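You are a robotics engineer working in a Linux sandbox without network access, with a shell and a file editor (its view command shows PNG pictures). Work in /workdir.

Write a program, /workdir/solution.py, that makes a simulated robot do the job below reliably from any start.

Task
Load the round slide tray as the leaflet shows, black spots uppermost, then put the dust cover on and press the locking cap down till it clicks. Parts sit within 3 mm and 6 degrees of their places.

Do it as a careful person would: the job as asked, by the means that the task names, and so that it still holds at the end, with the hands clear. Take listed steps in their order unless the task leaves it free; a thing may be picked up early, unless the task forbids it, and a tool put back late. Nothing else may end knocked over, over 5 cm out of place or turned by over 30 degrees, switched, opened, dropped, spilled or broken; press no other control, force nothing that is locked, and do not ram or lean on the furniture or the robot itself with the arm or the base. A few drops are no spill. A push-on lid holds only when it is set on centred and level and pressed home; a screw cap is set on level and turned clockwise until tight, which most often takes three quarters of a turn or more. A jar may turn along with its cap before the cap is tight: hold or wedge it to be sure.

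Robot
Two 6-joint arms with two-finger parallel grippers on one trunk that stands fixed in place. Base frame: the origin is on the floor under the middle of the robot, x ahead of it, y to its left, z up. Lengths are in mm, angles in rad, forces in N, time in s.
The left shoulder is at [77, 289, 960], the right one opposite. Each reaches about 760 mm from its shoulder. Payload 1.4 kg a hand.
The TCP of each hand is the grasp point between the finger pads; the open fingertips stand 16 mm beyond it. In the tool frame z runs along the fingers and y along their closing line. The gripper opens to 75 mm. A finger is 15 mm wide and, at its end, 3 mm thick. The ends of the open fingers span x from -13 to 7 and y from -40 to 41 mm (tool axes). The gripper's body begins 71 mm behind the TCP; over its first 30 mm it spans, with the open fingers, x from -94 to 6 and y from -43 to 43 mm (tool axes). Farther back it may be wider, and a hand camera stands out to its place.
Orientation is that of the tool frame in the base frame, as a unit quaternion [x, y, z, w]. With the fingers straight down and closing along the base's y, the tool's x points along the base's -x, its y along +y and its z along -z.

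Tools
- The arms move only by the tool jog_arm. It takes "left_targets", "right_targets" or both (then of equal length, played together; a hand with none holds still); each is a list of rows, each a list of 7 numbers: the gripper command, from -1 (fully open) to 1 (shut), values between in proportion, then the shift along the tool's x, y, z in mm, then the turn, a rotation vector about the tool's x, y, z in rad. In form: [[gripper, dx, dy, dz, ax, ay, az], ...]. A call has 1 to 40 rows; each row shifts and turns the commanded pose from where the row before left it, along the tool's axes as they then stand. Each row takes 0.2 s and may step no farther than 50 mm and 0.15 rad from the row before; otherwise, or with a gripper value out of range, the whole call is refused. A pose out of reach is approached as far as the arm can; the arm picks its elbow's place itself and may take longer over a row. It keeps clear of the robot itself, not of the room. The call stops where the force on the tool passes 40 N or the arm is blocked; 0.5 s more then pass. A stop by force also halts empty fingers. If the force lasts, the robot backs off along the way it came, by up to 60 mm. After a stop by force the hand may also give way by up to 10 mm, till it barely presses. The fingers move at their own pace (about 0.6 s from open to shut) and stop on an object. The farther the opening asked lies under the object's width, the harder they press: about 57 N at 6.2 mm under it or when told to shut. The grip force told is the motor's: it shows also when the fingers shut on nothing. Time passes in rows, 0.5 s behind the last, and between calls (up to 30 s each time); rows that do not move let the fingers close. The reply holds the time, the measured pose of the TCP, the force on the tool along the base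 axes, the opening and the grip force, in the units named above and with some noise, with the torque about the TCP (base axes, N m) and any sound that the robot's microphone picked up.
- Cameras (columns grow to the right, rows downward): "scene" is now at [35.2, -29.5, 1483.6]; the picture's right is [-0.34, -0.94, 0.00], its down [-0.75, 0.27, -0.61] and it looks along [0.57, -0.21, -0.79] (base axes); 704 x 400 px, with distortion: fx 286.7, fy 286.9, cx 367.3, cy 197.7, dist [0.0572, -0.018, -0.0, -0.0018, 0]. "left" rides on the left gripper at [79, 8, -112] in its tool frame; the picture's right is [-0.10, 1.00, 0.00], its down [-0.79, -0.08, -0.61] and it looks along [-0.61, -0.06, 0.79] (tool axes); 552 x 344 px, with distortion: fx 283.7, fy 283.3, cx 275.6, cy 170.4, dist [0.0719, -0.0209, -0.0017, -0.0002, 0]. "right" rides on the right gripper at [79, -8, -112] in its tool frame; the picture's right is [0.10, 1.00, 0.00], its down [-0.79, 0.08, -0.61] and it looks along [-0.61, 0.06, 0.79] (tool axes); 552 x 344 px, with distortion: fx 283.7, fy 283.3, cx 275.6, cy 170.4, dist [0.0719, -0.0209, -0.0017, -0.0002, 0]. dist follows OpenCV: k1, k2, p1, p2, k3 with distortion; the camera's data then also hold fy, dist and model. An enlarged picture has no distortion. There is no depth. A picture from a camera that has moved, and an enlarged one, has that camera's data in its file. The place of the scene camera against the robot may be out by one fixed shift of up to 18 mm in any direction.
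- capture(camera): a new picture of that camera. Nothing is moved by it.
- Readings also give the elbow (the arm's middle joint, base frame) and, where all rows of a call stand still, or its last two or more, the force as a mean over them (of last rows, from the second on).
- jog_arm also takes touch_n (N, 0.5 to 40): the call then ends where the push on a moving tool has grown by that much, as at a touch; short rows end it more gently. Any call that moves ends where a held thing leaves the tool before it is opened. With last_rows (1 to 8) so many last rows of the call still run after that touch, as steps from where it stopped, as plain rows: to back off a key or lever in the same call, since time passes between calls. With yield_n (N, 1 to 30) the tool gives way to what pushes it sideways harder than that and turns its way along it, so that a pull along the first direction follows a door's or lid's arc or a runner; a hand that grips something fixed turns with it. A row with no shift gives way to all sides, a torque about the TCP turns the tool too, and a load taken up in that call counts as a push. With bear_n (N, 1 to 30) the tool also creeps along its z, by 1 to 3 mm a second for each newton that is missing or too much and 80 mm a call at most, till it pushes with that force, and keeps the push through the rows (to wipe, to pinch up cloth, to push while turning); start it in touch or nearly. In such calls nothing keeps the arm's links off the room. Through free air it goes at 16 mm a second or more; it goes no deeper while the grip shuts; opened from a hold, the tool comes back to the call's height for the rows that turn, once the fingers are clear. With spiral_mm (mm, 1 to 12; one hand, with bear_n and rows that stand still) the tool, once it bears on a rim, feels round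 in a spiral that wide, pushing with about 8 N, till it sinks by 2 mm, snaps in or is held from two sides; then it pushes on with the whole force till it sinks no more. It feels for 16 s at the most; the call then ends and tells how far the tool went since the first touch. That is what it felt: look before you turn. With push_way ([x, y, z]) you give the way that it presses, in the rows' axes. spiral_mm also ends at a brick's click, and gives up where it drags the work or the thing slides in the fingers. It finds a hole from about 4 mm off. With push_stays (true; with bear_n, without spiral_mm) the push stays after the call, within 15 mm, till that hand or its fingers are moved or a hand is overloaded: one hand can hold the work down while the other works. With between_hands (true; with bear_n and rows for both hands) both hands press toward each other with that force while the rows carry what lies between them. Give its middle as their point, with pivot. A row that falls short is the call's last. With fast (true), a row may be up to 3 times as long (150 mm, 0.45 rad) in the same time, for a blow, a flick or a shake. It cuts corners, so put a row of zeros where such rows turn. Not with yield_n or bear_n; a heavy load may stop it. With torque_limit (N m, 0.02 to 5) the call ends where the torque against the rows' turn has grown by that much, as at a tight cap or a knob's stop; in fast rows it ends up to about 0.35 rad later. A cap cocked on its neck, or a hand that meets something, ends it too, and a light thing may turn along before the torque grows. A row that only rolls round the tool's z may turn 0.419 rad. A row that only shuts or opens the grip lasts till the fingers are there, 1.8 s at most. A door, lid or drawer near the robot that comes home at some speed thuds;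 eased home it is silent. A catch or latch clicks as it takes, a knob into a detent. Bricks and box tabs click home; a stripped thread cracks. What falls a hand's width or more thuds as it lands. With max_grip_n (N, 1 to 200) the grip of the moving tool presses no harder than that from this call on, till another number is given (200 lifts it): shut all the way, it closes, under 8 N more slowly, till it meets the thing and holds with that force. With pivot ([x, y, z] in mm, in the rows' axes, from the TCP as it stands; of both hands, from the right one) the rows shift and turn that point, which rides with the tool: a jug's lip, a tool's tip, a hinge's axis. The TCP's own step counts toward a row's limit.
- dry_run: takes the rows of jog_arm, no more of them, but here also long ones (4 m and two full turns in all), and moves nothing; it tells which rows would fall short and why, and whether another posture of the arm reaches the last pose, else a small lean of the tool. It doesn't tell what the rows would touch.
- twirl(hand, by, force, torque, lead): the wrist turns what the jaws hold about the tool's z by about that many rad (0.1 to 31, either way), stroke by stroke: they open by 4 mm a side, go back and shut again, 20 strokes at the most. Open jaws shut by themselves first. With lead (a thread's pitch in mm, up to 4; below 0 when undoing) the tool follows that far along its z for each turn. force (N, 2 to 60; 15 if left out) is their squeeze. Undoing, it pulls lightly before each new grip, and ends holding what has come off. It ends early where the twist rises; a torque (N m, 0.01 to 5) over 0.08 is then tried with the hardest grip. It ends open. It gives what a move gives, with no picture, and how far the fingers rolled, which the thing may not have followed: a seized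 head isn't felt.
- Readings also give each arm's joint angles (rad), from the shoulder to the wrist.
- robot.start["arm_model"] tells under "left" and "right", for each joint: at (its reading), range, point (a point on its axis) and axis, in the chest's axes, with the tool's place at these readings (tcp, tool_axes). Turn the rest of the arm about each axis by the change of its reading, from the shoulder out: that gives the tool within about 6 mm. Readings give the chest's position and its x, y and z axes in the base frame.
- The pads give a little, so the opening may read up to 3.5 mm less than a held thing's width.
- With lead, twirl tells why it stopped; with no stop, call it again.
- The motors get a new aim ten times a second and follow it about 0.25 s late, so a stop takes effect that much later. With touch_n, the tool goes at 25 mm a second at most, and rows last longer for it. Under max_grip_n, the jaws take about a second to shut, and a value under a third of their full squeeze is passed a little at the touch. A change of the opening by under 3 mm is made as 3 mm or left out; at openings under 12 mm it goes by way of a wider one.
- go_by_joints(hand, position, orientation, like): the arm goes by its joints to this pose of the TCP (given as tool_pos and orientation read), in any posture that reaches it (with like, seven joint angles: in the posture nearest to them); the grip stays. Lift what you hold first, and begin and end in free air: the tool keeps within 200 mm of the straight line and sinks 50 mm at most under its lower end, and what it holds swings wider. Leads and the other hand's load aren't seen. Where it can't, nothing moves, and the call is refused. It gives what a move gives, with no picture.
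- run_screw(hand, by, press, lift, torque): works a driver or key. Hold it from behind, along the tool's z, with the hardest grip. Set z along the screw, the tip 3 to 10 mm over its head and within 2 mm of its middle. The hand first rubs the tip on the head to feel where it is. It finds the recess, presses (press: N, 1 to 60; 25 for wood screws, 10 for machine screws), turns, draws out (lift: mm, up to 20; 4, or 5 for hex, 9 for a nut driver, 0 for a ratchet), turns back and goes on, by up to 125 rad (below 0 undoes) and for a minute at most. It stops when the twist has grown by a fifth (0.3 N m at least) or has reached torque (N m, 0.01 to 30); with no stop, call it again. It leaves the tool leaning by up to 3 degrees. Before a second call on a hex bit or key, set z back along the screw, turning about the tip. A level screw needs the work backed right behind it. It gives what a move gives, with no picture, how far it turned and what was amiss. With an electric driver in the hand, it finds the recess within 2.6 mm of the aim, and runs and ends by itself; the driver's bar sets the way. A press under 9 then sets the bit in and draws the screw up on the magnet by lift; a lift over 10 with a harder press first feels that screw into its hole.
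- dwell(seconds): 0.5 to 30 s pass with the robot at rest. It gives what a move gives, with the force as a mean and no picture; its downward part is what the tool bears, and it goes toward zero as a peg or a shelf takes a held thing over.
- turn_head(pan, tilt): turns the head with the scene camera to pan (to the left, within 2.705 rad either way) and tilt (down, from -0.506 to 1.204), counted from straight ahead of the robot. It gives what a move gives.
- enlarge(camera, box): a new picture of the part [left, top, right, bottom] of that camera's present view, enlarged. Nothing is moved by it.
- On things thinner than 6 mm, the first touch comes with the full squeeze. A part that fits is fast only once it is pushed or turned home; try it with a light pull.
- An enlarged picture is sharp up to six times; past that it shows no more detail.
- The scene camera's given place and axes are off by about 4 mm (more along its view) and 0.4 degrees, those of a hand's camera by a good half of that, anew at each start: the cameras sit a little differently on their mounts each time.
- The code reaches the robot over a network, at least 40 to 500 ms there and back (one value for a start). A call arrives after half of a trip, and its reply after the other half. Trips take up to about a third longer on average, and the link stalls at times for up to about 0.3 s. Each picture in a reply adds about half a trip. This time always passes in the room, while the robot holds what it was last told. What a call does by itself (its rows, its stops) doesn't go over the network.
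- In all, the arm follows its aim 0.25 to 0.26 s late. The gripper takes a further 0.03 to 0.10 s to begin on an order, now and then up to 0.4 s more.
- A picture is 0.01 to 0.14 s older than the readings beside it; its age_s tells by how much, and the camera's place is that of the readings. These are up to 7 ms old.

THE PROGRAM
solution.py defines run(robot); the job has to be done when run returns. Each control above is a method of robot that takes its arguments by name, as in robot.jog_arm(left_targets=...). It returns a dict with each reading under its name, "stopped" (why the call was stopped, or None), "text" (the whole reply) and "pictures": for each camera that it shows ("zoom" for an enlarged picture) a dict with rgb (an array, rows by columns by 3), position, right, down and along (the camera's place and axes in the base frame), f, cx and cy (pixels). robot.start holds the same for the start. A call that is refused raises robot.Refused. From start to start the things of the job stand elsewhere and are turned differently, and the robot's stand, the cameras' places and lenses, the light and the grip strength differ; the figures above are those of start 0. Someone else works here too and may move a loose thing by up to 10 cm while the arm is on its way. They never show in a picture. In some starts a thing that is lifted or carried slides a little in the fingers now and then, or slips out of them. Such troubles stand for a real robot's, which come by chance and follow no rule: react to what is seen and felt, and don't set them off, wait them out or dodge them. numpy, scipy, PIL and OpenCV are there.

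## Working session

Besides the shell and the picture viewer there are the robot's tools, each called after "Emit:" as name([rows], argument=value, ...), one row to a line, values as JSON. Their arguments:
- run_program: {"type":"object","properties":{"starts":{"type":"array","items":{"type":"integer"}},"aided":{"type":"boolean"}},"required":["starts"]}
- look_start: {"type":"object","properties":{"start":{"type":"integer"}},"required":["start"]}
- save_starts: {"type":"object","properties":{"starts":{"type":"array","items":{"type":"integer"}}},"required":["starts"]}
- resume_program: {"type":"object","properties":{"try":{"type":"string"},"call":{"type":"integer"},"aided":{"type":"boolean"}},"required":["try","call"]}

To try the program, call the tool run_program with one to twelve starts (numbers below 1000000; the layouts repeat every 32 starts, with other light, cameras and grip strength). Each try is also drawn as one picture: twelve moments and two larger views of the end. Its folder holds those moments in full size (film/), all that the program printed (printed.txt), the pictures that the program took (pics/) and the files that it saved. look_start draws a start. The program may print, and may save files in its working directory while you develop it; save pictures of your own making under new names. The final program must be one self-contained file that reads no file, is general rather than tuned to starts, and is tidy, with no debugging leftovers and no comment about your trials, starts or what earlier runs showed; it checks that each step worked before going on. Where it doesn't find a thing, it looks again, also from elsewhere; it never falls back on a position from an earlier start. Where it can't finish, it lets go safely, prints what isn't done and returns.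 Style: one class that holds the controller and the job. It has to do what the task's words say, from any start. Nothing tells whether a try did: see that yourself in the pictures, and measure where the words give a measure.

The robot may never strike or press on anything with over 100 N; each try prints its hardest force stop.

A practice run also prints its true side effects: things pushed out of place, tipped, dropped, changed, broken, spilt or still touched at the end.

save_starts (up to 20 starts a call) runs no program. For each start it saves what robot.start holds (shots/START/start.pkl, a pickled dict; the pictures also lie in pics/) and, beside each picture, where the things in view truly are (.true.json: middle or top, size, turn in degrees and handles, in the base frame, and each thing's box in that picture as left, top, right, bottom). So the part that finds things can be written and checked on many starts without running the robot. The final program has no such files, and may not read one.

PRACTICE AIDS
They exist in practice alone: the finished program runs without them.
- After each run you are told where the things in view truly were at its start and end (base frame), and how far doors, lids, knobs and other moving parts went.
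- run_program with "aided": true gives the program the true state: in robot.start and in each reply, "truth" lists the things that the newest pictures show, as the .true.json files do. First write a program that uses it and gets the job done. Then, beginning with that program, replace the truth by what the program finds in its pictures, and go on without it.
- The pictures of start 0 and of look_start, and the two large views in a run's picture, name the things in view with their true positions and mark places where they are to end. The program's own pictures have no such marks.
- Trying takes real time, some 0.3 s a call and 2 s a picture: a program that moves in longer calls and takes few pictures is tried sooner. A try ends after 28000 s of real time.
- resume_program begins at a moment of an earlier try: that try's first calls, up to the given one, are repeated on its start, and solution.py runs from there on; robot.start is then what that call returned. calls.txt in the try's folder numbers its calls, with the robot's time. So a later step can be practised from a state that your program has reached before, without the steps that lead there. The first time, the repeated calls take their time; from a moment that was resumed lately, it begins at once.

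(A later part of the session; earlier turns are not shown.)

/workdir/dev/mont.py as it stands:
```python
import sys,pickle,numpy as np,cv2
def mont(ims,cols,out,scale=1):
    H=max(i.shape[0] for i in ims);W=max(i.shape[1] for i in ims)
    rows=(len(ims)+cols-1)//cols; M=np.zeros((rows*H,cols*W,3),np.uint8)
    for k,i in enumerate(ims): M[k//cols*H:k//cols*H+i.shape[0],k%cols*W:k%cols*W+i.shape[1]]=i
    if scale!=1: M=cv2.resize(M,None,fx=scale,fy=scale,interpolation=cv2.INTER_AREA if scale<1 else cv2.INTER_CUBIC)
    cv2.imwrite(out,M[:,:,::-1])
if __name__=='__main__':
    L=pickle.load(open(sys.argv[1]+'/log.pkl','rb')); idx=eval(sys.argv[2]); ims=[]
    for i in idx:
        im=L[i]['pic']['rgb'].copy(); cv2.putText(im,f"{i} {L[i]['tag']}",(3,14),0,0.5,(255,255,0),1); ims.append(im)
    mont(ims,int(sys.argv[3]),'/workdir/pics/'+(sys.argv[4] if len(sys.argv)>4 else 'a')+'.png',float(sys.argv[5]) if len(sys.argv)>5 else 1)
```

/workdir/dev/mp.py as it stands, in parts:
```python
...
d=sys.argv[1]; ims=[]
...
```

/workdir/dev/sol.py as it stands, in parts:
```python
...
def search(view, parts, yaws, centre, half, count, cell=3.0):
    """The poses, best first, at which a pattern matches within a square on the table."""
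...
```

Emit:
run_program(starts=[713972,659326,217946,193686,989881,727371,209655,940368,405024,316486,25807,381921], aided=false)

```text
start 713972: the program ran to its end; ended at 650 s after 375 calls; force stops 0; side effects: none; picture: runs/086_start713972/film.png
truly, at the start (base frame, mm): round slide tray middle [509.0, -148.0, 784.0], turned -84.0 degrees; blue slide middle [545.0, 99.0, 771.0], turned -90.0 degrees; yellow slide middle [545.0, 207.0, 771.0], turned -90.0 degrees; red slide middle [545.0, 27.0, 771.0], turned -90.0 degrees; white slide middle [545.0, 279.0, 771.0], turned -90.0 degrees; green slide middle [545.0, 171.0, 771.0], turned -90.0 degrees; orange slide middle [545.0, 63.0, 771.0], turned -90.0 degrees; purple slide middle [545.0, 243.0, 771.0], turned -90.0 degrees; pink slide middle [545.0, 135.0, 771.0], turned -90.0 degrees; dust cover middle [444.0, -449.0, 757.0], turned -59.0 degrees; locking cap middle [320.0, -142.0, 750.0], turned -12.0 degrees; black divider middle [394.0, 580.0, 756.0], turned -90.0 degrees; front cover middle [485.0, 580.0, 756.0], turned -90.0 degrees; slide sorter middle [545.0, 153.0, 751.0], turned -90.0 degrees; yellow ticket pad middle [398.0, 750.0, 758.0], turned -90.0 degrees; ribbed board middle [485.0, 665.0, 747.0], turned -90.0 degrees
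truly, at the end (base frame, mm): round slide tray middle [509.0, -148.0, 784.0], turned 64.0 degrees; blue slide middle [560.0, -173.0, 771.0], turned 64.0 degrees; yellow slide middle [541.0, -195.0, 771.0], turned 34.0 degrees; red slide middle [513.0, -205.0, 771.0], turned 4.0 degrees; white slide middle [485.0, -200.0, 771.0], turned -26.0 degrees; green slide middle [462.0, -180.0, 771.0], turned -56.0 degrees; orange slide middle [452.0, -152.0, 771.0], turned -86.0 degrees; purple slide middle [457.0, -124.0, 771.0], turned -116.0 degrees; pink slide middle [477.0, -101.0, 771.0], turned -146.0 degrees; dust cover middle [510.0, -148.0, 799.0], turned -19.0 degrees; locking cap middle [509.0, -148.0, 827.0], turned -26.0 degrees; black divider middle [394.0, 580.0, 756.0], turned -90.0 degrees; front cover middle [485.0, 580.0, 756.0], turned -90.0 degrees; yellow ticket pad middle [398.0, 750.0, 758.0], turned -90.0 degrees
The tray is loaded, covered and locked.

start 659326: the program ran to its end; ended at 636 s after 390 calls; force stops 0; side effects: none; picture: runs/086_start659326/film.png
truly, at the start (base frame, mm): round slide tray middle [520.0, -206.0, 784.0], turned -69.0 degrees; blue slide middle [521.0, 70.0, 771.0], turned -82.0 degrees; yellow slide middle [507.0, 177.0, 771.0], turned -82.0 degrees; red slide middle [531.0, -1.0, 771.0], turned -82.0 degrees; white slide middle [497.0, 248.0, 771.0], turned -82.0 degrees; green slide middle [512.0, 141.0, 771.0], turned -82.0 degrees; orange slide middle [526.0, 34.0, 771.0], turned -82.0 degrees; purple slide middle [502.0, 213.0, 771.0], turned -82.0 degrees; pink slide middle [517.0, 106.0, 771.0], turned -82.0 degrees; dust cover middle [496.0, -567.0, 757.0], turned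 2.0 degrees; locking cap middle [372.0, -343.0, 750.0], turned -48.0 degrees; black divider middle [445.0, 530.0, 756.0], turned -90.0 degrees; front cover middle [535.0, 530.0, 756.0], turned -90.0 degrees; yellow ticket pad middle [448.0, 700.0, 758.0], turned -90.0 degrees; ribbed board middle [535.0, 615.0, 747.0], turned -90.0 degrees; slide sorter middle [514.0, 124.0, 751.0], turned -82.0 degrees
truly, at the end (base frame, mm): round slide tray middle [519.0, -201.0, 784.0], turned 57.0 degrees; blue slide middle [567.0, -232.0, 771.0], turned 57.0 degrees; yellow slide middle [545.0, -252.0, 771.0], turned 27.0 degrees; red slide middle [516.0, -258.0, 771.0], turned -3.0 degrees; white slide middle [488.0, -250.0, 771.0], turned -33.0 degrees; green slide middle [468.0, -227.0, 771.0], turned -63.0 degrees; orange slide middle [463.0, -198.0, 771.0], turned -93.0 degrees; purple slide middle [472.0, -170.0, 771.0], turned -123.0 degrees; pink slide middle [493.0, -150.0, 771.0], turned -152.0 degrees; dust cover middle [520.0, -201.0, 799.0], turned 46.0 degrees; locking cap middle [519.0, -201.0, 827.0], turned -27.0 degrees; black divider middle [445.0, 530.0, 756.0], turned -90.0 degrees; yellow ticket pad middle [448.0, 700.0, 758.0], turned -90.0 degrees
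The tray is loaded, covered and locked.

start 217946: the program ran to its end; ended at 624 s after 416 calls; force stops 0; side effects: none; picture: runs/086_start217946/film.png
truly, at the start (base frame, mm): round slide tray middle [503.0, -142.0, 784.0], turned -1.0 degrees; blue slide middle [507.0, 70.0, 771.0], turned -82.0 degrees; yellow slide middle [493.0, 177.0, 771.0], turned -82.0 degrees; red slide middle [516.0, -2.0, 771.0], turned -82.0 degrees; white slide middle [483.0, 248.0, 771.0], turned -82.0 degrees; green slide middle [497.0, 141.0, 771.0], turned -82.0 degrees; orange slide middle [512.0, 34.0, 771.0], turned -82.0 degrees; purple slide middle [488.0, 212.0, 771.0], turned -82.0 degrees; pink slide middle [502.0, 105.0, 771.0], turned -82.0 degrees; dust cover middle [489.0, -398.0, 757.0], turned 51.0 degrees; locking cap middle [383.0, -28.0, 750.0], turned 176.0 degrees; slide sorter middle [500.0, 123.0, 751.0], turned -82.0 degrees; slide leaflet middle [707.0, 192.0, 873.0], turned -87.0 degrees
truly, at the end (base frame, mm): round slide tray middle [500.0, -144.0, 784.0], turned 61.0 degrees; blue slide middle [550.0, -171.0, 771.0], turned 61.0 degrees; yellow slide middle [529.0, -193.0, 771.0], turned 31.0 degrees; red slide middle [502.0, -201.0, 771.0], turned 1.0 degrees; white slide middle [473.0, -194.0, 771.0], turned -29.0 degrees; green slide middle [452.0, -174.0, 771.0], turned -59.0 degrees; orange slide middle [444.0, -146.0, 771.0], turned -89.0 degrees; purple slide middle [451.0, -117.0, 771.0], turned -119.0 degrees; pink slide middle [471.0, -96.0, 771.0], turned -149.0 degrees; dust cover middle [501.0, -144.0, 799.0], turned 84.0 degrees; locking cap middle [500.0, -144.0, 827.0], turned 156.0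 degrees; black divider middle [444.0, 630.0, 756.0], turned -90.0 degrees
The tray is loaded, covered and locked.

start 193686: the program ran to its end; ended at 697 s after 380 calls; force stops 0; side effects: none; picture: runs/086_start193686/film.png
truly, at the start (base frame, mm): round slide tray middle [484.0, -143.0, 784.0], turned -157.0 degrees; blue slide middle [562.0, 110.0, 771.0], turned -81.0 degrees; yellow slide middle [546.0, 217.0, 771.0], turned -81.0 degrees; red slide middle [573.0, 39.0, 771.0], turned -81.0 degrees; white slide middle [535.0, 288.0, 771.0], turned -81.0 degrees; green slide middle [551.0, 181.0, 771.0], turned -81.0 degrees; orange slide middle [567.0, 75.0, 771.0], turned -81.0 degrees; purple slide middle [540.0, 253.0, 771.0], turned -81.0 degrees; pink slide middle [556.0, 146.0, 771.0], turned -81.0 degrees; dust cover middle [491.0, -481.0, 757.0], turned -109.0 degrees; locking cap middle [550.0, -289.0, 750.0], turned 94.0 degrees; black divider middle [445.0, 580.0, 756.0], turned -90.0 degrees; front cover middle [535.0, 580.0, 756.0], turned -90.0 degrees; yellow ticket pad middle [448.0, 750.0, 758.0], turned -90.0 degrees; ribbed board middle [535.0, 665.0, 747.0], turned -90.0 degrees
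truly, at the end (base frame, mm): round slide tray middle [479.0, -141.0, 784.0], turned 94.0 degrees; blue slide middle [535.0, -138.0, 771.0], turned 94.0 degrees; yellow slide middle [530.0, -166.0, 771.0], turned 63.0 degrees; red slide middle [511.0, -188.0, 771.0], turned 33.0 degrees; white slide middle [482.0, -197.0, 771.0], turned 4.0 degrees; green slide middle [454.0, -192.0, 771.0], turned -27.0 degrees; orange slide middle [432.0, -172.0, 771.0], turned -56.0 degrees; purple slide middle [423.0, -144.0, 771.0], turned -87.0 degrees; pink slide middle [428.0, -116.0, 771.0], turned -117.0 degrees; dust cover middle [479.0, -140.0, 799.0], turned -61.0 degrees; locking cap middle [479.0, -141.0, 827.0], turned 115.0 degrees; black divider middle [445.0, 580.0, 756.0], turned -90.0 degrees
The tray is loaded, covered and locked.

start 989881: the program ran to its end; ended at 635 s after 370 calls; force stops 0; side effects: none; picture: runs/086_start989881/film.png
truly, at the start (base frame, mm): round slide tray middle [520.0, -152.0, 784.0], turned -119.0 degrees; blue slide middle [537.0, 97.0, 771.0], turned -102.0 degrees; yellow slide middle [560.0, 202.0, 771.0], turned -102.0 degrees; red slide middle [522.0, 26.0, 771.0], turned -102.0 degrees; white slide middle [575.0, 273.0, 771.0], turned -102.0 degrees; green slide middle [552.0, 167.0, 771.0], turned -102.0 degrees; orange slide middle [529.0, 62.0, 771.0], turned -102.0 degrees; purple slide middle [567.0, 238.0, 771.0], turned -102.0 degrees; pink slide middle [544.0, 132.0, 771.0], turned -102.0 degrees; dust cover middle [559.0, -405.0, 757.0], turned -77.0 degrees; locking cap middle [415.0, -305.0, 750.0], turned 116.0 degrees; black divider middle [445.0, 630.0, 756.0],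 turned -90.0 degrees; front cover middle [535.0, 630.0, 756.0], turned -90.0 degrees; slide sorter middle [548.0, 150.0, 751.0], turned -102.0 degrees; ribbed board middle [535.0, 715.0, 747.0], turned -90.0 degrees; yellow ticket pad middle [448.0, 800.0, 758.0], turned -90.0 degrees
truly, at the end (base frame, mm): round slide tray middle [518.0, -156.0, 784.0], turned 79.0 degrees; blue slide middle [574.0, -168.0, 771.0], turned 79.0 degrees; yellow slide middle [561.0, -194.0, 771.0], turned 49.0 degrees; red slide middle [536.0, -210.0, 771.0], turned 19.0 degrees; white slide middle [508.0, -212.0, 771.0], turned -11.0 degrees; green slide middle [481.0, -200.0, 771.0], turned -41.0 degrees; orange slide middle [464.0, -175.0, 771.0], turned -71.0 degrees; purple slide middle [463.0, -145.0, 771.0], turned -101.0 degrees; pink slide middle [475.0, -119.0, 771.0], turned -131.0 degrees; dust cover middle [519.0, -157.0, 799.0], turned -48.0 degrees; locking cap middle [518.0, -156.0, 827.0], turned 135.0 degrees; black divider middle [445.0, 630.0, 756.0], turned -90.0 degrees
The tray is loaded, covered and locked.

start 727371: the program ran to its end; ended at 665 s after 426 calls; force stops 0; side effects: none; picture: runs/086_start727371/film.png
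truly, at the start (base frame, mm): round slide tray middle [547.0, -133.0, 784.0], turned 90.0 degrees; blue slide middle [571.0, 175.0, 771.0], turned -91.0 degrees; yellow slide middle [573.0, 283.0, 771.0], turned -91.0 degrees; red slide middle [570.0, 103.0, 771.0], turned -91.0 degrees; white slide middle [575.0, 355.0, 771.0], turned -91.0 degrees; green slide middle [573.0, 247.0, 771.0], turned -91.0 degrees; orange slide middle [571.0, 139.0, 771.0], turned -91.0 degrees; purple slide middle [574.0, 319.0, 771.0], turned -91.0 degrees; pink slide middle [572.0, 211.0, 771.0], turned -91.0 degrees; dust cover middle [532.0, -352.0, 757.0], turned -90.0 degrees; locking cap middle [396.0, -307.0, 750.0], turned -176.0 degrees; black divider middle [445.0, 630.0, 756.0], turned -90.0 degrees; front cover middle [535.0, 630.0, 756.0], turned -90.0 degrees; yellow ticket pad middle [448.0, 800.0, 758.0], turned -90.0 degrees; ribbed board middle [535.0, 715.0, 747.0], turned -90.0 degrees
truly, at the end (base frame, mm): round slide tray middle [543.0, -134.0, 784.0], turned 99.0 degrees; blue slide middle [599.0, -125.0, 771.0], turned 99.0 degrees; yellow slide middle [596.0, -154.0, 771.0], turned 69.0 degrees; red slide middle [578.0, -178.0, 771.0], turned 39.0 degrees; white slide middle [552.0, -190.0, 771.0], turned 9.0 degrees; green slide middle [523.0, -187.0, 771.0], turned -21.0 degrees; orange slide middle [499.0, -170.0, 771.0], turned -51.0 degrees; purple slide middle [487.0, -143.0, 771.0], turned -81.0 degrees; pink slide middle [489.0, -114.0, 771.0], turned -111.0 degrees; dust cover middle [544.0, -134.0, 799.0], turned -65.0 degrees; locking cap middle [543.0, -134.0, 827.0], turned -156.0 degrees; black divider middle [445.0, 630.0, 756.0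], turned -90.0 degrees
The tray is loaded, covered and locked.

start 209655: the program ran to its end; ended at 551 s after 352 calls; force stops 0; side effects: none; picture: runs/086_start209655/film.png
truly, at the start (base frame, mm): round slide tray middle [506.0, -15.0, 784.0], turned -124.0 degrees; blue slide middle [496.0, 265.0, 771.0], turned -78.0 degrees; yellow slide middle [473.0, 371.0, 771.0], turned -78.0 degrees; red slide middle [511.0, 195.0, 771.0], turned -78.0 degrees; white slide middle [458.0, 441.0, 771.0], turned -78.0 degrees; green slide middle [480.0, 336.0, 771.0], turned -78.0 degrees; orange slide middle [503.0, 230.0, 771.0], turned -78.0 degrees; purple slide middle [465.0, 406.0, 771.0], turned -78.0 degrees; pink slide middle [488.0, 301.0, 771.0], turned -78.0 degrees; dust cover middle [521.0, -283.0, 757.0], turned -76.0 degrees; locking cap middle [360.0, -178.0, 750.0], turned 97.0 degrees; black divider middle [445.0, 730.0, 756.0], turned -90.0 degrees; slide sorter middle [484.0, 318.0, 751.0], turned -78.0 degrees; front cover middle [535.0, 730.0, 756.0], turned -90.0 degrees
truly, at the end (base frame, mm): round slide tray middle [503.0, -18.0, 784.0], turned 52.0 degrees; blue slide middle [548.0, -54.0, 771.0], turned 52.0 degrees; yellow slide middle [524.0, -71.0, 771.0], turned 22.0 degrees; red slide middle [495.0, -74.0, 771.0], turned -8.0 degrees; white slide middle [468.0, -63.0, 771.0], turned -38.0 degrees; green slide middle [450.0, -39.0, 771.0], turned -68.0 degrees; orange slide middle [446.0, -10.0, 771.0], turned -98.0 degrees; purple slide middle [459.0, 17.0, 771.0], turned -128.0 degrees; pink slide middle [482.0, 34.0, 771.0], turned -158.0 degrees; dust cover middle [503.0, -18.0, 799.0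], turned -45.0 degrees; locking cap middle [503.0, -18.0, 827.0], turned 107.0 degrees; slide sorter middle [484.0, 318.0, 751.0], turned -78.0 degrees
The tray is loaded, covered and locked.

start 940368: the program ran to its end; ended at 689 s after 409 calls; force stops 0; side effects: none; picture: runs/086_start940368/film.png
truly, at the start (base frame, mm): round slide tray middle [522.0, -200.0, 784.0], turned -9.0 degrees; blue slide middle [508.0, 93.0, 771.0], turned -91.0 degrees; yellow slide middle [510.0, 201.0, 771.0], turned -91.0 degrees; red slide middle [507.0, 21.0, 771.0], turned -91.0 degrees; white slide middle [512.0, 273.0, 771.0], turned -91.0 degrees; green slide middle [510.0, 165.0, 771.0], turned -91.0 degrees; orange slide middle [507.0, 57.0, 771.0], turned -91.0 degrees; purple slide middle [511.0, 237.0, 771.0], turned -91.0 degrees; pink slide middle [509.0, 129.0, 771.0], turned -91.0 degrees; dust cover middle [507.0, -469.0, 757.0], turned 138.0 degrees; locking cap middle [452.0, -36.0, 750.0], turned -36.0 degrees; slide sorter middle [509.0, 147.0, 751.0], turned -91.0 degrees; slide leaflet middle [741.0, 143.0, 873.0], turned -87.0 degrees
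truly, at the end (base frame, mm): round slide tray middle [517.0, -196.0, 784.0], turned 61.0 degrees; blue slide middle [567.0, -224.0, 771.0], turned 61.0 degrees; yellow slide middle [547.0, -244.0, 771.0], turned 31.0 degrees; red slide middle [519.0, -253.0, 771.0], turned 1.0 degrees; white slide middle [491.0, -246.0, 771.0], turned -29.0 degrees; green slide middle [469.0, -226.0, 771.0], turned -58.0 degrees; orange slide middle [460.0, -198.0, 771.0], turned -88.0 degrees; purple slide middle [468.0, -169.0, 771.0], turned -118.0 degrees; pink slide middle [488.0, -148.0, 771.0], turned -148.0 degrees; dust cover middle [518.0, -196.0, 799.0], turned 171.0 degrees; locking cap middle [517.0, -196.0, 827.0], turned -57.0 degrees; black divider middle [445.0, 630.0, 756.0], turned -90.0 degrees
The tray is loaded, covered and locked.

start 405024: the program ran to its end; ended at 904 s after 476 calls; force stops 0; side effects: none; picture: runs/086_start405024/film.png
truly, at the start (base frame, mm): round slide tray middle [635.0, -96.0, 784.0], turned -56.0 degrees; blue slide middle [429.0, 7.0, 771.0], turned -60.0 degrees; yellow slide middle [375.0, 101.0, 771.0], turned -60.0 degrees; red slide middle [465.0, -55.0, 771.0], turned -60.0 degrees; white slide middle [339.0, 163.0, 771.0], turned -60.0 degrees; green slide middle [393.0, 69.0, 771.0], turned -60.0 degrees; orange slide middle [447.0, -24.0, 771.0], turned -60.0 degrees; purple slide middle [357.0, 132.0, 771.0], turned -60.0 degrees; pink slide middle [411.0, 38.0, 771.0], turned -60.0 degrees; dust cover middle [799.0, -282.0, 757.0], turned 28.0 degrees; locking cap middle [533.0, -191.0, 750.0], turned 95.0 degrees; slide sorter middle [402.0, 54.0, 751.0], turned -60.0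 degrees; slide leaflet middle [570.0, 330.0, 873.0], turned -51.0 degrees
truly, at the end (base frame, mm): round slide tray middle [634.0, -101.0, 784.0], turned 94.0 degrees; blue slide middle [691.0, -97.0, 771.0], turned 94.0 degrees; yellow slide middle [686.0, -126.0, 771.0], turned 64.0 degrees; red slide middle [666.0, -148.0, 771.0], turned 34.0 degrees; white slide middle [638.0, -158.0, 771.0], turned 4.0 degrees; green slide middle [610.0, -152.0, 771.0], turned -26.0 degrees; orange slide middle [587.0, -133.0, 771.0], turned -56.0 degrees; purple slide middle [578.0, -105.0, 771.0], turned -86.0 degrees; pink slide middle [584.0, -75.0, 771.0], turned -116.0 degrees; dust cover middle [635.0, -101.0, 799.0], turned 42.0 degrees; locking cap middle [634.0, -101.0, 827.0], turned 101.0 degrees; blue ticket pad middle [206.0, 532.0, 758.0], turned -45.0 degrees; front cover middle [145.0, 470.0, 756.0], turned -45.0 degrees; ribbed board middle [85.0, 530.0, 747.0], turned -45.0 degrees; box leaflet middle [220.0, 750.0, 873.0], turned 135.0 degrees
Mishap: the tray is not where it was.
Mishap: the cover is not where it was.
The tray is loaded, covered and locked.

start 316486: the program ran to its end; ended at 593 s after 376 calls; force stops 0; side effects: none; picture: runs/086_start316486/film.png
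truly, at the start (base frame, mm): round slide tray middle [620.0, -76.0, 784.0], turned -60.0 degrees; blue slide middle [453.0, 91.0, 771.0], turned -50.0 degrees; yellow slide middle [383.0, 174.0, 771.0], turned -50.0 degrees; red slide middle [499.0, 36.0, 771.0], turned -50.0 degrees; white slide middle [336.0, 229.0, 771.0], turned -50.0 degrees; green slide middle [406.0, 146.0, 771.0], turned -50.0 degrees; orange slide middle [476.0, 64.0, 771.0], turned -50.0 degrees; purple slide middle [360.0, 201.0, 771.0], turned -50.0 degrees; pink slide middle [429.0, 119.0, 771.0], turned -50.0 degrees; dust cover middle [795.0, -302.0, 757.0], turned 2.0 degrees; locking cap middle [538.0, -207.0, 750.0], turned -89.0 degrees; slide sorter middle [418.0, 133.0, 751.0], turned -50.0 degrees; slide leaflet middle [555.0, 335.0, 873.0], turned -42.0 degrees; front cover middle [74.0, 470.0, 756.0], turned -45.0 degrees
truly, at the end (base frame, mm): round slide tray middle [617.0, -78.0, 784.0], turned 98.0 degrees; blue slide middle [673.0, -70.0, 771.0], turned 99.0 degrees; yellow slide middle [670.0, -99.0, 771.0], turned 69.0 degrees; red slide middle [652.0, -122.0, 771.0], turned 38.0 degrees; white slide middle [626.0, -134.0, 771.0], turned 8.0 degrees; green slide middle [596.0, -131.0, 771.0], turned -22.0 degrees; orange slide middle [573.0, -114.0, 771.0], turned -51.0 degrees; purple slide middle [560.0, -87.0, 771.0], turned -81.0 degrees; pink slide middle [565.0, -57.0, 771.0], turned -112.0 degrees; dust cover middle [618.0, -78.0, 799.0], turned 23.0 degrees; locking cap middle [617.0, -78.0, 827.0], turned -79.0 degrees; blue ticket pad middle [136.0, 532.0, 758.0], turned -45.0 degrees; box leaflet middle [149.0, 750.0, 873.0], turned 135.0 degrees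; ribbed board middle [14.0, 530.0, 747.0], turned -45.0 degrees
The tray is loaded, covered and locked.

start 25807: the program ran to its end; ended at 601 s after 365 calls; force stops 0; side effects: none; picture: runs/086_start25807/film.png
truly, at the start (base frame, mm): round slide tray middle [430.0, -194.0, 784.0], turned -112.0 degrees; blue slide middle [519.0, 61.0, 771.0], turned -153.0 degrees; yellow slide middle [615.0, 111.0, 771.0], turned -153.0 degrees; red slide middle [455.0, 28.0, 771.0], turned -153.0 degrees; white slide middle [678.0, 144.0, 771.0], turned -153.0 degrees; green slide middle [583.0, 95.0, 771.0], turned -153.0 degrees; orange slide middle [487.0, 45.0, 771.0], turned -153.0 degrees; purple slide middle [646.0, 128.0, 771.0], turned -153.0 degrees; pink slide middle [551.0, 78.0, 771.0], turned -153.0 degrees; dust cover middle [184.0, -435.0, 757.0], turned -61.0 degrees; locking cap middle [249.0, -286.0, 750.0], turned 90.0 degrees; type leaflet middle [468.0, -503.0, 873.0], turned 45.0 degrees; slide sorter middle [567.0, 86.0, 751.0], turned -153.0 degrees
truly, at the end (base frame, mm): round slide tray middle [430.0, -193.0, 784.0], turned 67.0 degrees; blue slide middle [482.0, -215.0, 771.0], turned 67.0 degrees; yellow slide middle [464.0, -238.0, 771.0], turned 37.0 degrees; red slide middle [436.0, -249.0, 771.0], turned 7.0 degrees; white slide middle [408.0, -246.0, 771.0], turned -23.0 degrees; green slide middle [384.0, -227.0, 771.0], turned -53.0 degrees; orange slide middle [374.0, -200.0, 771.0], turned -83.0 degrees; purple slide middle [377.0, -171.0, 771.0], turned -113.0 degrees; pink slide middle [396.0, -148.0, 771.0], turned -143.0 degrees; dust cover middle [430.0, -193.0, 799.0], turned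 -63.0 degrees; locking cap middle [430.0, -193.0, 827.0], turned 42.0 degrees; type leaflet middle [468.0, -504.0, 873.0], turned 45.0 degrees
The tray is loaded, covered and locked.

start 381921: the program ran to its end; ended at 675 s after 393 calls; force stops 0; side effects: none; picture: runs/086_start381921/film.png
truly, at the start (base frame, mm): round slide tray middle [574.0, -101.0, 784.0], turned 41.0 degrees; blue slide middle [369.0, 0.0, 771.0], turned -66.0 degrees; yellow slide middle [325.0, 98.0, 771.0], turned -66.0 degrees; red slide middle [398.0, -66.0, 771.0], turned -66.0 degrees; white slide middle [296.0, 164.0, 771.0], turned -66.0 degrees; green slide middle [340.0, 66.0, 771.0], turned -66.0 degrees; orange slide middle [384.0, -33.0, 771.0], turned -66.0 degrees; purple slide middle [310.0, 131.0, 771.0], turned -66.0 degrees; pink slide middle [354.0, 33.0, 771.0], turned -66.0 degrees; dust cover middle [757.0, -277.0, 757.0], turned -42.0 degrees; locking cap middle [484.0, -193.0, 750.0], turned 30.0 degrees; slide sorter middle [347.0, 49.0, 751.0], turned -66.0 degrees; slide leaflet middle [534.0, 285.0, 873.0], turned -49.0 degrees
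truly, at the end (base frame, mm): round slide tray middle [572.0, -100.0, 784.0], turned 129.0 degrees; blue slide middle [616.0, -64.0, 771.0], turned 129.0 degrees; yellow slide middle [627.0, -91.0, 771.0], turned 99.0 degrees; red slide middle [624.0, -120.0, 771.0], turned 69.0 degrees; white slide middle [608.0, -144.0, 771.0], turned 39.0 degrees; green slide middle [581.0, -157.0, 771.0], turned 9.0 degrees; orange slide middle [551.0, -154.0, 771.0], turned -21.0 degrees; purple slide middle [528.0, -136.0, 771.0], turned -51.0 degrees; pink slide middle [515.0, -110.0, 771.0], turned -81.0 degrees; dust cover middle [572.0, -100.0, 799.0], turned -22.0 degrees; locking cap middle [572.0, -100.0, 827.0], turned 22.0 degrees; blue ticket pad middle [136.0, 532.0, 758.0], turned -45.0 degrees; box leaflet middle [149.0, 750.0, 873.0], turned 135.0 degrees; ribbed board middle [14.0, 530.0, 747.0], turned -45.0 degrees; slide leaflet middle [534.0, 285.0, 873.0], turned -49.0 degrees
The tray is loaded, covered and locked.
```

```bash
cd /workdir; cmp solution.py dev/final_c.py && echo same_as_final_c; for d in runs/086_*; do cmp -s $d/solution.py solution.py && s=same || s=DIFF; echo "$d $s: $(tr '\n' '|' < $d/printed.txt)"; done; ls runs/086_start405024/film; grep -n "#" solution.py | cut -c1-150
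```

```text
same_as_final_c
runs/086_start193686 same: The tray is loaded, covered and locked.|
runs/086_start209655 same: The tray is loaded, covered and locked.|
runs/086_start217946 same: The tray is loaded, covered and locked.|
runs/086_start25807 same: The tray is loaded, covered and locked.|
runs/086_start316486 same: The tray is loaded, covered and locked.|
runs/086_start381921 same: The tray is loaded, covered and locked.|
runs/086_start405024 same: Mishap: the tray is not where it was.|Mishap: the cover is not where it was.|The tray is loaded, covered and locked.|
runs/086_start659326 same: The tray is loaded, covered and locked.|
runs/086_start713972 same: The tray is loaded, covered and locked.|
runs/086_start727371 same: The tray is loaded, covered and locked.|
runs/086_start940368 same: The tray is loaded, covered and locked.|
runs/086_start989881 same: The tray is loaded, covered and locked.|
00_0s.png
01_37s.png
02_72s.png
03_116s.png
04_170s.png
05_238s.png
06_357s.png
07_503s.png
08_622s.png
09_677s.png
10_810s.png
11_904s.png
19:# The leaflet's order, clockwise from the red mark.
22:# Sizes of the parts; heights count from the table.
32:# The tints that edges are sought by; an edge's layer is its tint's number here, 0 is brightness.
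44:# ---------------------------------------------------------------- geometry
116:# ---------------------------------------------------------------- cameras
204:# ---------------------------------------------------------------- fitting edges
358:# ---------------------------------------------------------------- the tray
398:# ---------------------------------------------------------------- slides, rack, cover and cap
479:# ---------------------------------------------------------------- searching the table
560:# ---------------------------------------------------------------- the arms
563:# How stiffly each joint follows its command, in N mm per rad.
566:# The point of the tool that takes hold.
568:# Balls (x, y, z, radius) that enclose a hand with its camera and wrist, in the tool frame.
572:# Points all over an open gripper and its camera.
577:# The middle and the half sizes of the plate that the arms stand on.
654:# ---------------------------------------------------------------- controller and job
660:# What is estimated for an arm, with its scatter before the first look: the joints' offsets and
661:# gains, the foot's shift, the camera's shift and turn on its mount, and the tool's play, which
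662:# changes as the arm moves. SAG is how far each joint gives per mm of lever beyond LEVER.
670:# How far a thing may shift and turn in its own frame, by what carries it.
677:# The least count and share of edge points that must agree for a thing to count as seen.
680:# The height at which a hand crosses the table, and that of the leaflets that stand round the parts.
683:# Where things are held: a slide in its own frame, the others by height over their foot.
686:# Beyond this distance from an arm a thing is first drawn nearer, by the first of these grips that reaches it:
687:# tilt in degrees, height, how far short of its middle, least bend of the elbow. A flatter grip reaches
688:# farther, but must be higher to keep the camera off the table; a short one may squeeze the thing away.
694:# The heights at which the cover and the cap end on the tray.
696:# How much more the hand prefers to lean at each attempt of a step, so that what fails again is done in another way.
724:    # ------------------------------------------------------------ the estimate
857:    # ------------------------------------------------------------ looking
936:        if thing == "rack" and fit.share < 0.8:  # its slides may lean, so go by its slots alone
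1077:    # ------------------------------------------------------------ choosing poses
1171:    # ------------------------------------------------------------ moving
1301:    # ------------------------------------------------------------ holding things
1307:        for opening in (width - 9, 0) if width > 20 else (0,):  # so that a miss hardly shifts a wide thing
1402:    # ------------------------------------------------------------ sliding things about
1492:    # ------------------------------------------------------------ the tray
1549:    # ------------------------------------------------------------ the slides
1660:    # ------------------------------------------------------------ the cover and the cap
1818:    # ------------------------------------------------------------ the job
```

View /workdir/runs/086_start405024/film.png

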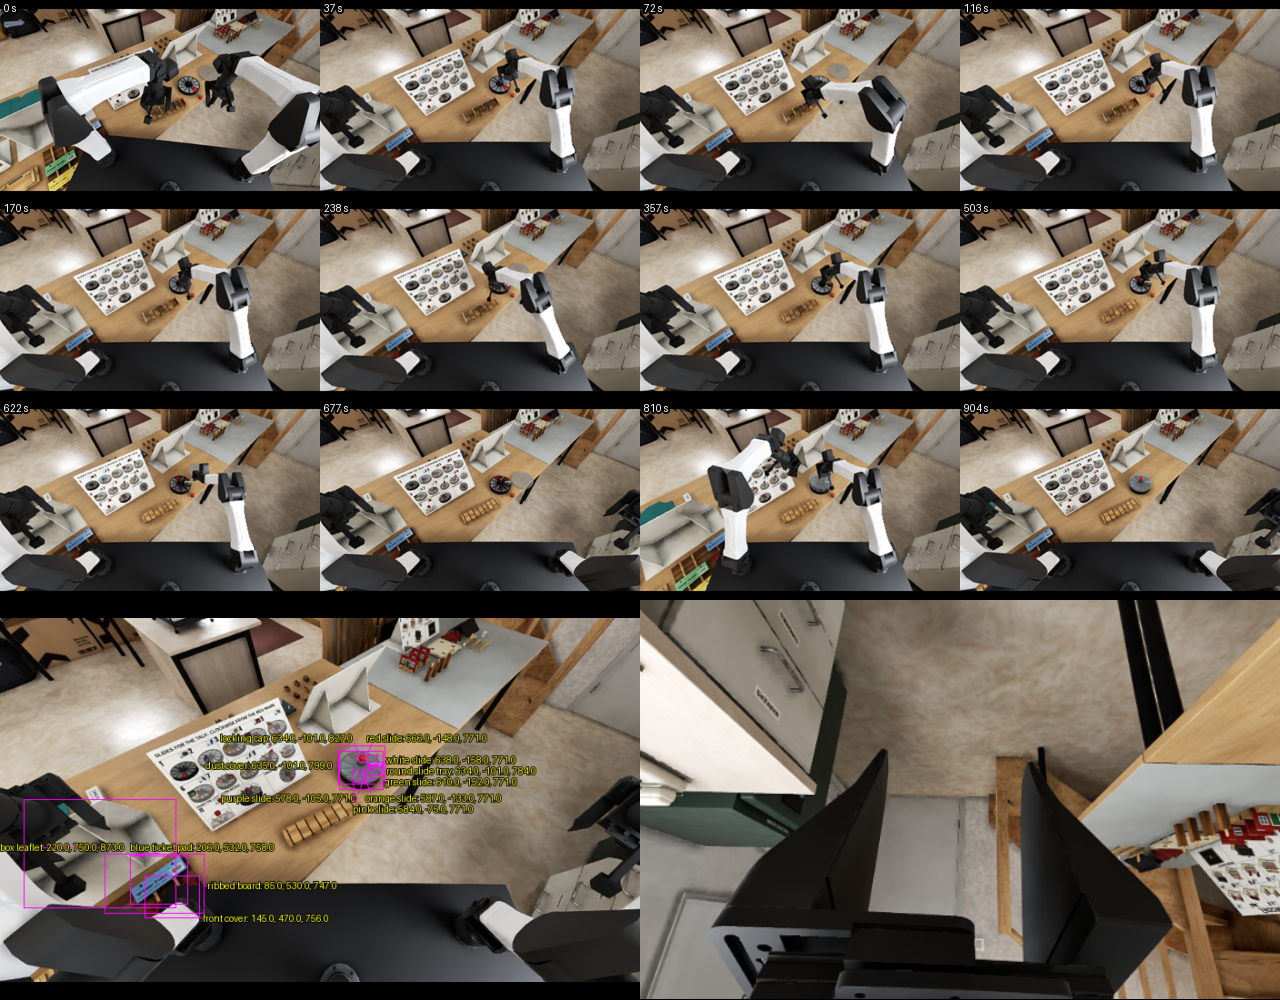

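```bash
cd /workdir; cat dev/mp.py; cut -c1-110 runs/086_start405024/calls.txt | grep -n "turn_head" | head -40; ls runs/086_start405024/pics | grep png | tr '\n' ' '; python3 - <<'EOF'
import os,re,random
used={int(re.search(r'start(\d+)',d).group(1)) for d in os.listdir('/workdir/runs') if 'start' in d}
if os.path.isdir('/workdir/shots'): used|={int(d) for d in os.listdir('/workdir/shots') if d.isdigit()}
done={int(d.split('start')[1])%32 for d in os.listdir('/workdir/runs') if d.startswith('086_')}
random.seed(8611)
out=[]
for l in range(32):
    if l in done: continue
    while True:
        n=random.randrange(100,31000)*32+l
        if n not in used: break
    out.append(n)
random.shuffle(out)
print(); print(out[:10]); print(out[10:])
EOF
```

```text
import sys,cv2,glob
from mont import mont
d=sys.argv[1]; ims=[]
for n in sys.argv[3:]:
    f=glob.glob(f'/workdir/runs/{d}/pics/{n}_*.png')[0]; im=cv2.imread(f)[:,:,::-1].copy(); im=cv2.resize(im,(552,int(552*im.shape[0]/im.shape[1]))); cv2.putText(im,f.split('/')[-1],(3,14),0,0.5,(255,255,0),1); ims.append(im)
mont(ims,int(sys.argv[2]),'/workdir/pics/a.png')
3:3 9.3 s turn_head
20:20 52.2 s turn_head
23:23 54.8 s turn_head
26:26 58.2 s turn_head
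29:29 61.0 s turn_head
32:32 63.6 s turn_head
152:152 283.2 s turn_head
340:340 641.3 s turn_head
358:358 676.5 s turn_head
369:369 698.4 s turn_head
382:382 732.7 s turn_head
400:400 768.0 s turn_head
000_left.png 000_right.png 000_scene.png 005_scene.png 006_zoom.png 009_left.png 011_left.png 014_zoom.png 019_right.png 021_right.png 024_right.png 028_scene.png 029_zoom.png 031_scene.png 032_zoom.png 034_scene.png 035_zoom.png 037_scene.png 038_zoom.png 040_scene.png 044_right.png 050_right.png 054_right.png 059_zoom.png 060_right.png 066_right.png 070_right.png 072_zoom.png 077_right.png 083_right.png 087_right.png 092_zoom.png 093_right.png 101_right.png 105_right.png 107_zoom.png 112_right.png 118_right.png 121_right.png 126_zoom.png 127_right.png 144_right.png 148_right.png 150_zoom.png 155_right.png 176_right.png 182_scene.png 183_zoom.png 186_right.png 192_right.png 195_right.png 200_zoom.png 201_right.png 206_right.png 209_right.png 210_zoom.png 215_right.png 235_right.png 239_right.png 244_right.png 247_right.png 252_zoom.png 253_right.png 258_right.png 261_right.png 262_zoom.png 267_right.png 272_right.png 275_right.png 280_zoom.png 281_right.png 286_right.png 289_right.png 290_zoom.png 294_right.png 315_right.png 318_right.png 323_right.png 326_right.png 331_zoom.png 332_right.png 337_right.png 340_right.png 341_zoom.png 346_right.png 351_right.png 354_right.png 358_zoom.png 359_right.png 365_right.png 368_right.png 370_zoom.png 373_zoom.png 376_right.png 384_scene.png 385_zoom.png 388_zoom.png 403_scene.png 404_zoom.png 407_right.png 409_right.png 414_scene.png 415_zoom.png 417_zoom.png 420_right.png 427_scene.png 428_zoom.png 431_zoom.png 445_scene.png 446_zoom.png 449_right.png 451_right.png 460_right.png 464_zoom.png 465_right.png 480_right.png 483_right.png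 485_zoom.png 489_zoom.png 491_zoom.png 500_right.png 504_zoom.png 505_right.png 511_right.png 517_right.png 518_zoom.png 
[156452, 440691, 840081, 287676, 335724, 477194, 523399, 561507, 179117, 679707]
[481806, 453567, 828946, 911881, 964088, 558709, 276445, 925154, 957701, 879240]
```

```bash
cd /workdir/dev; python3 mp.py 086_start405024 3 155 176 183 376 385 404 407 409 415 417 420 428
```

```text
(no output)
```

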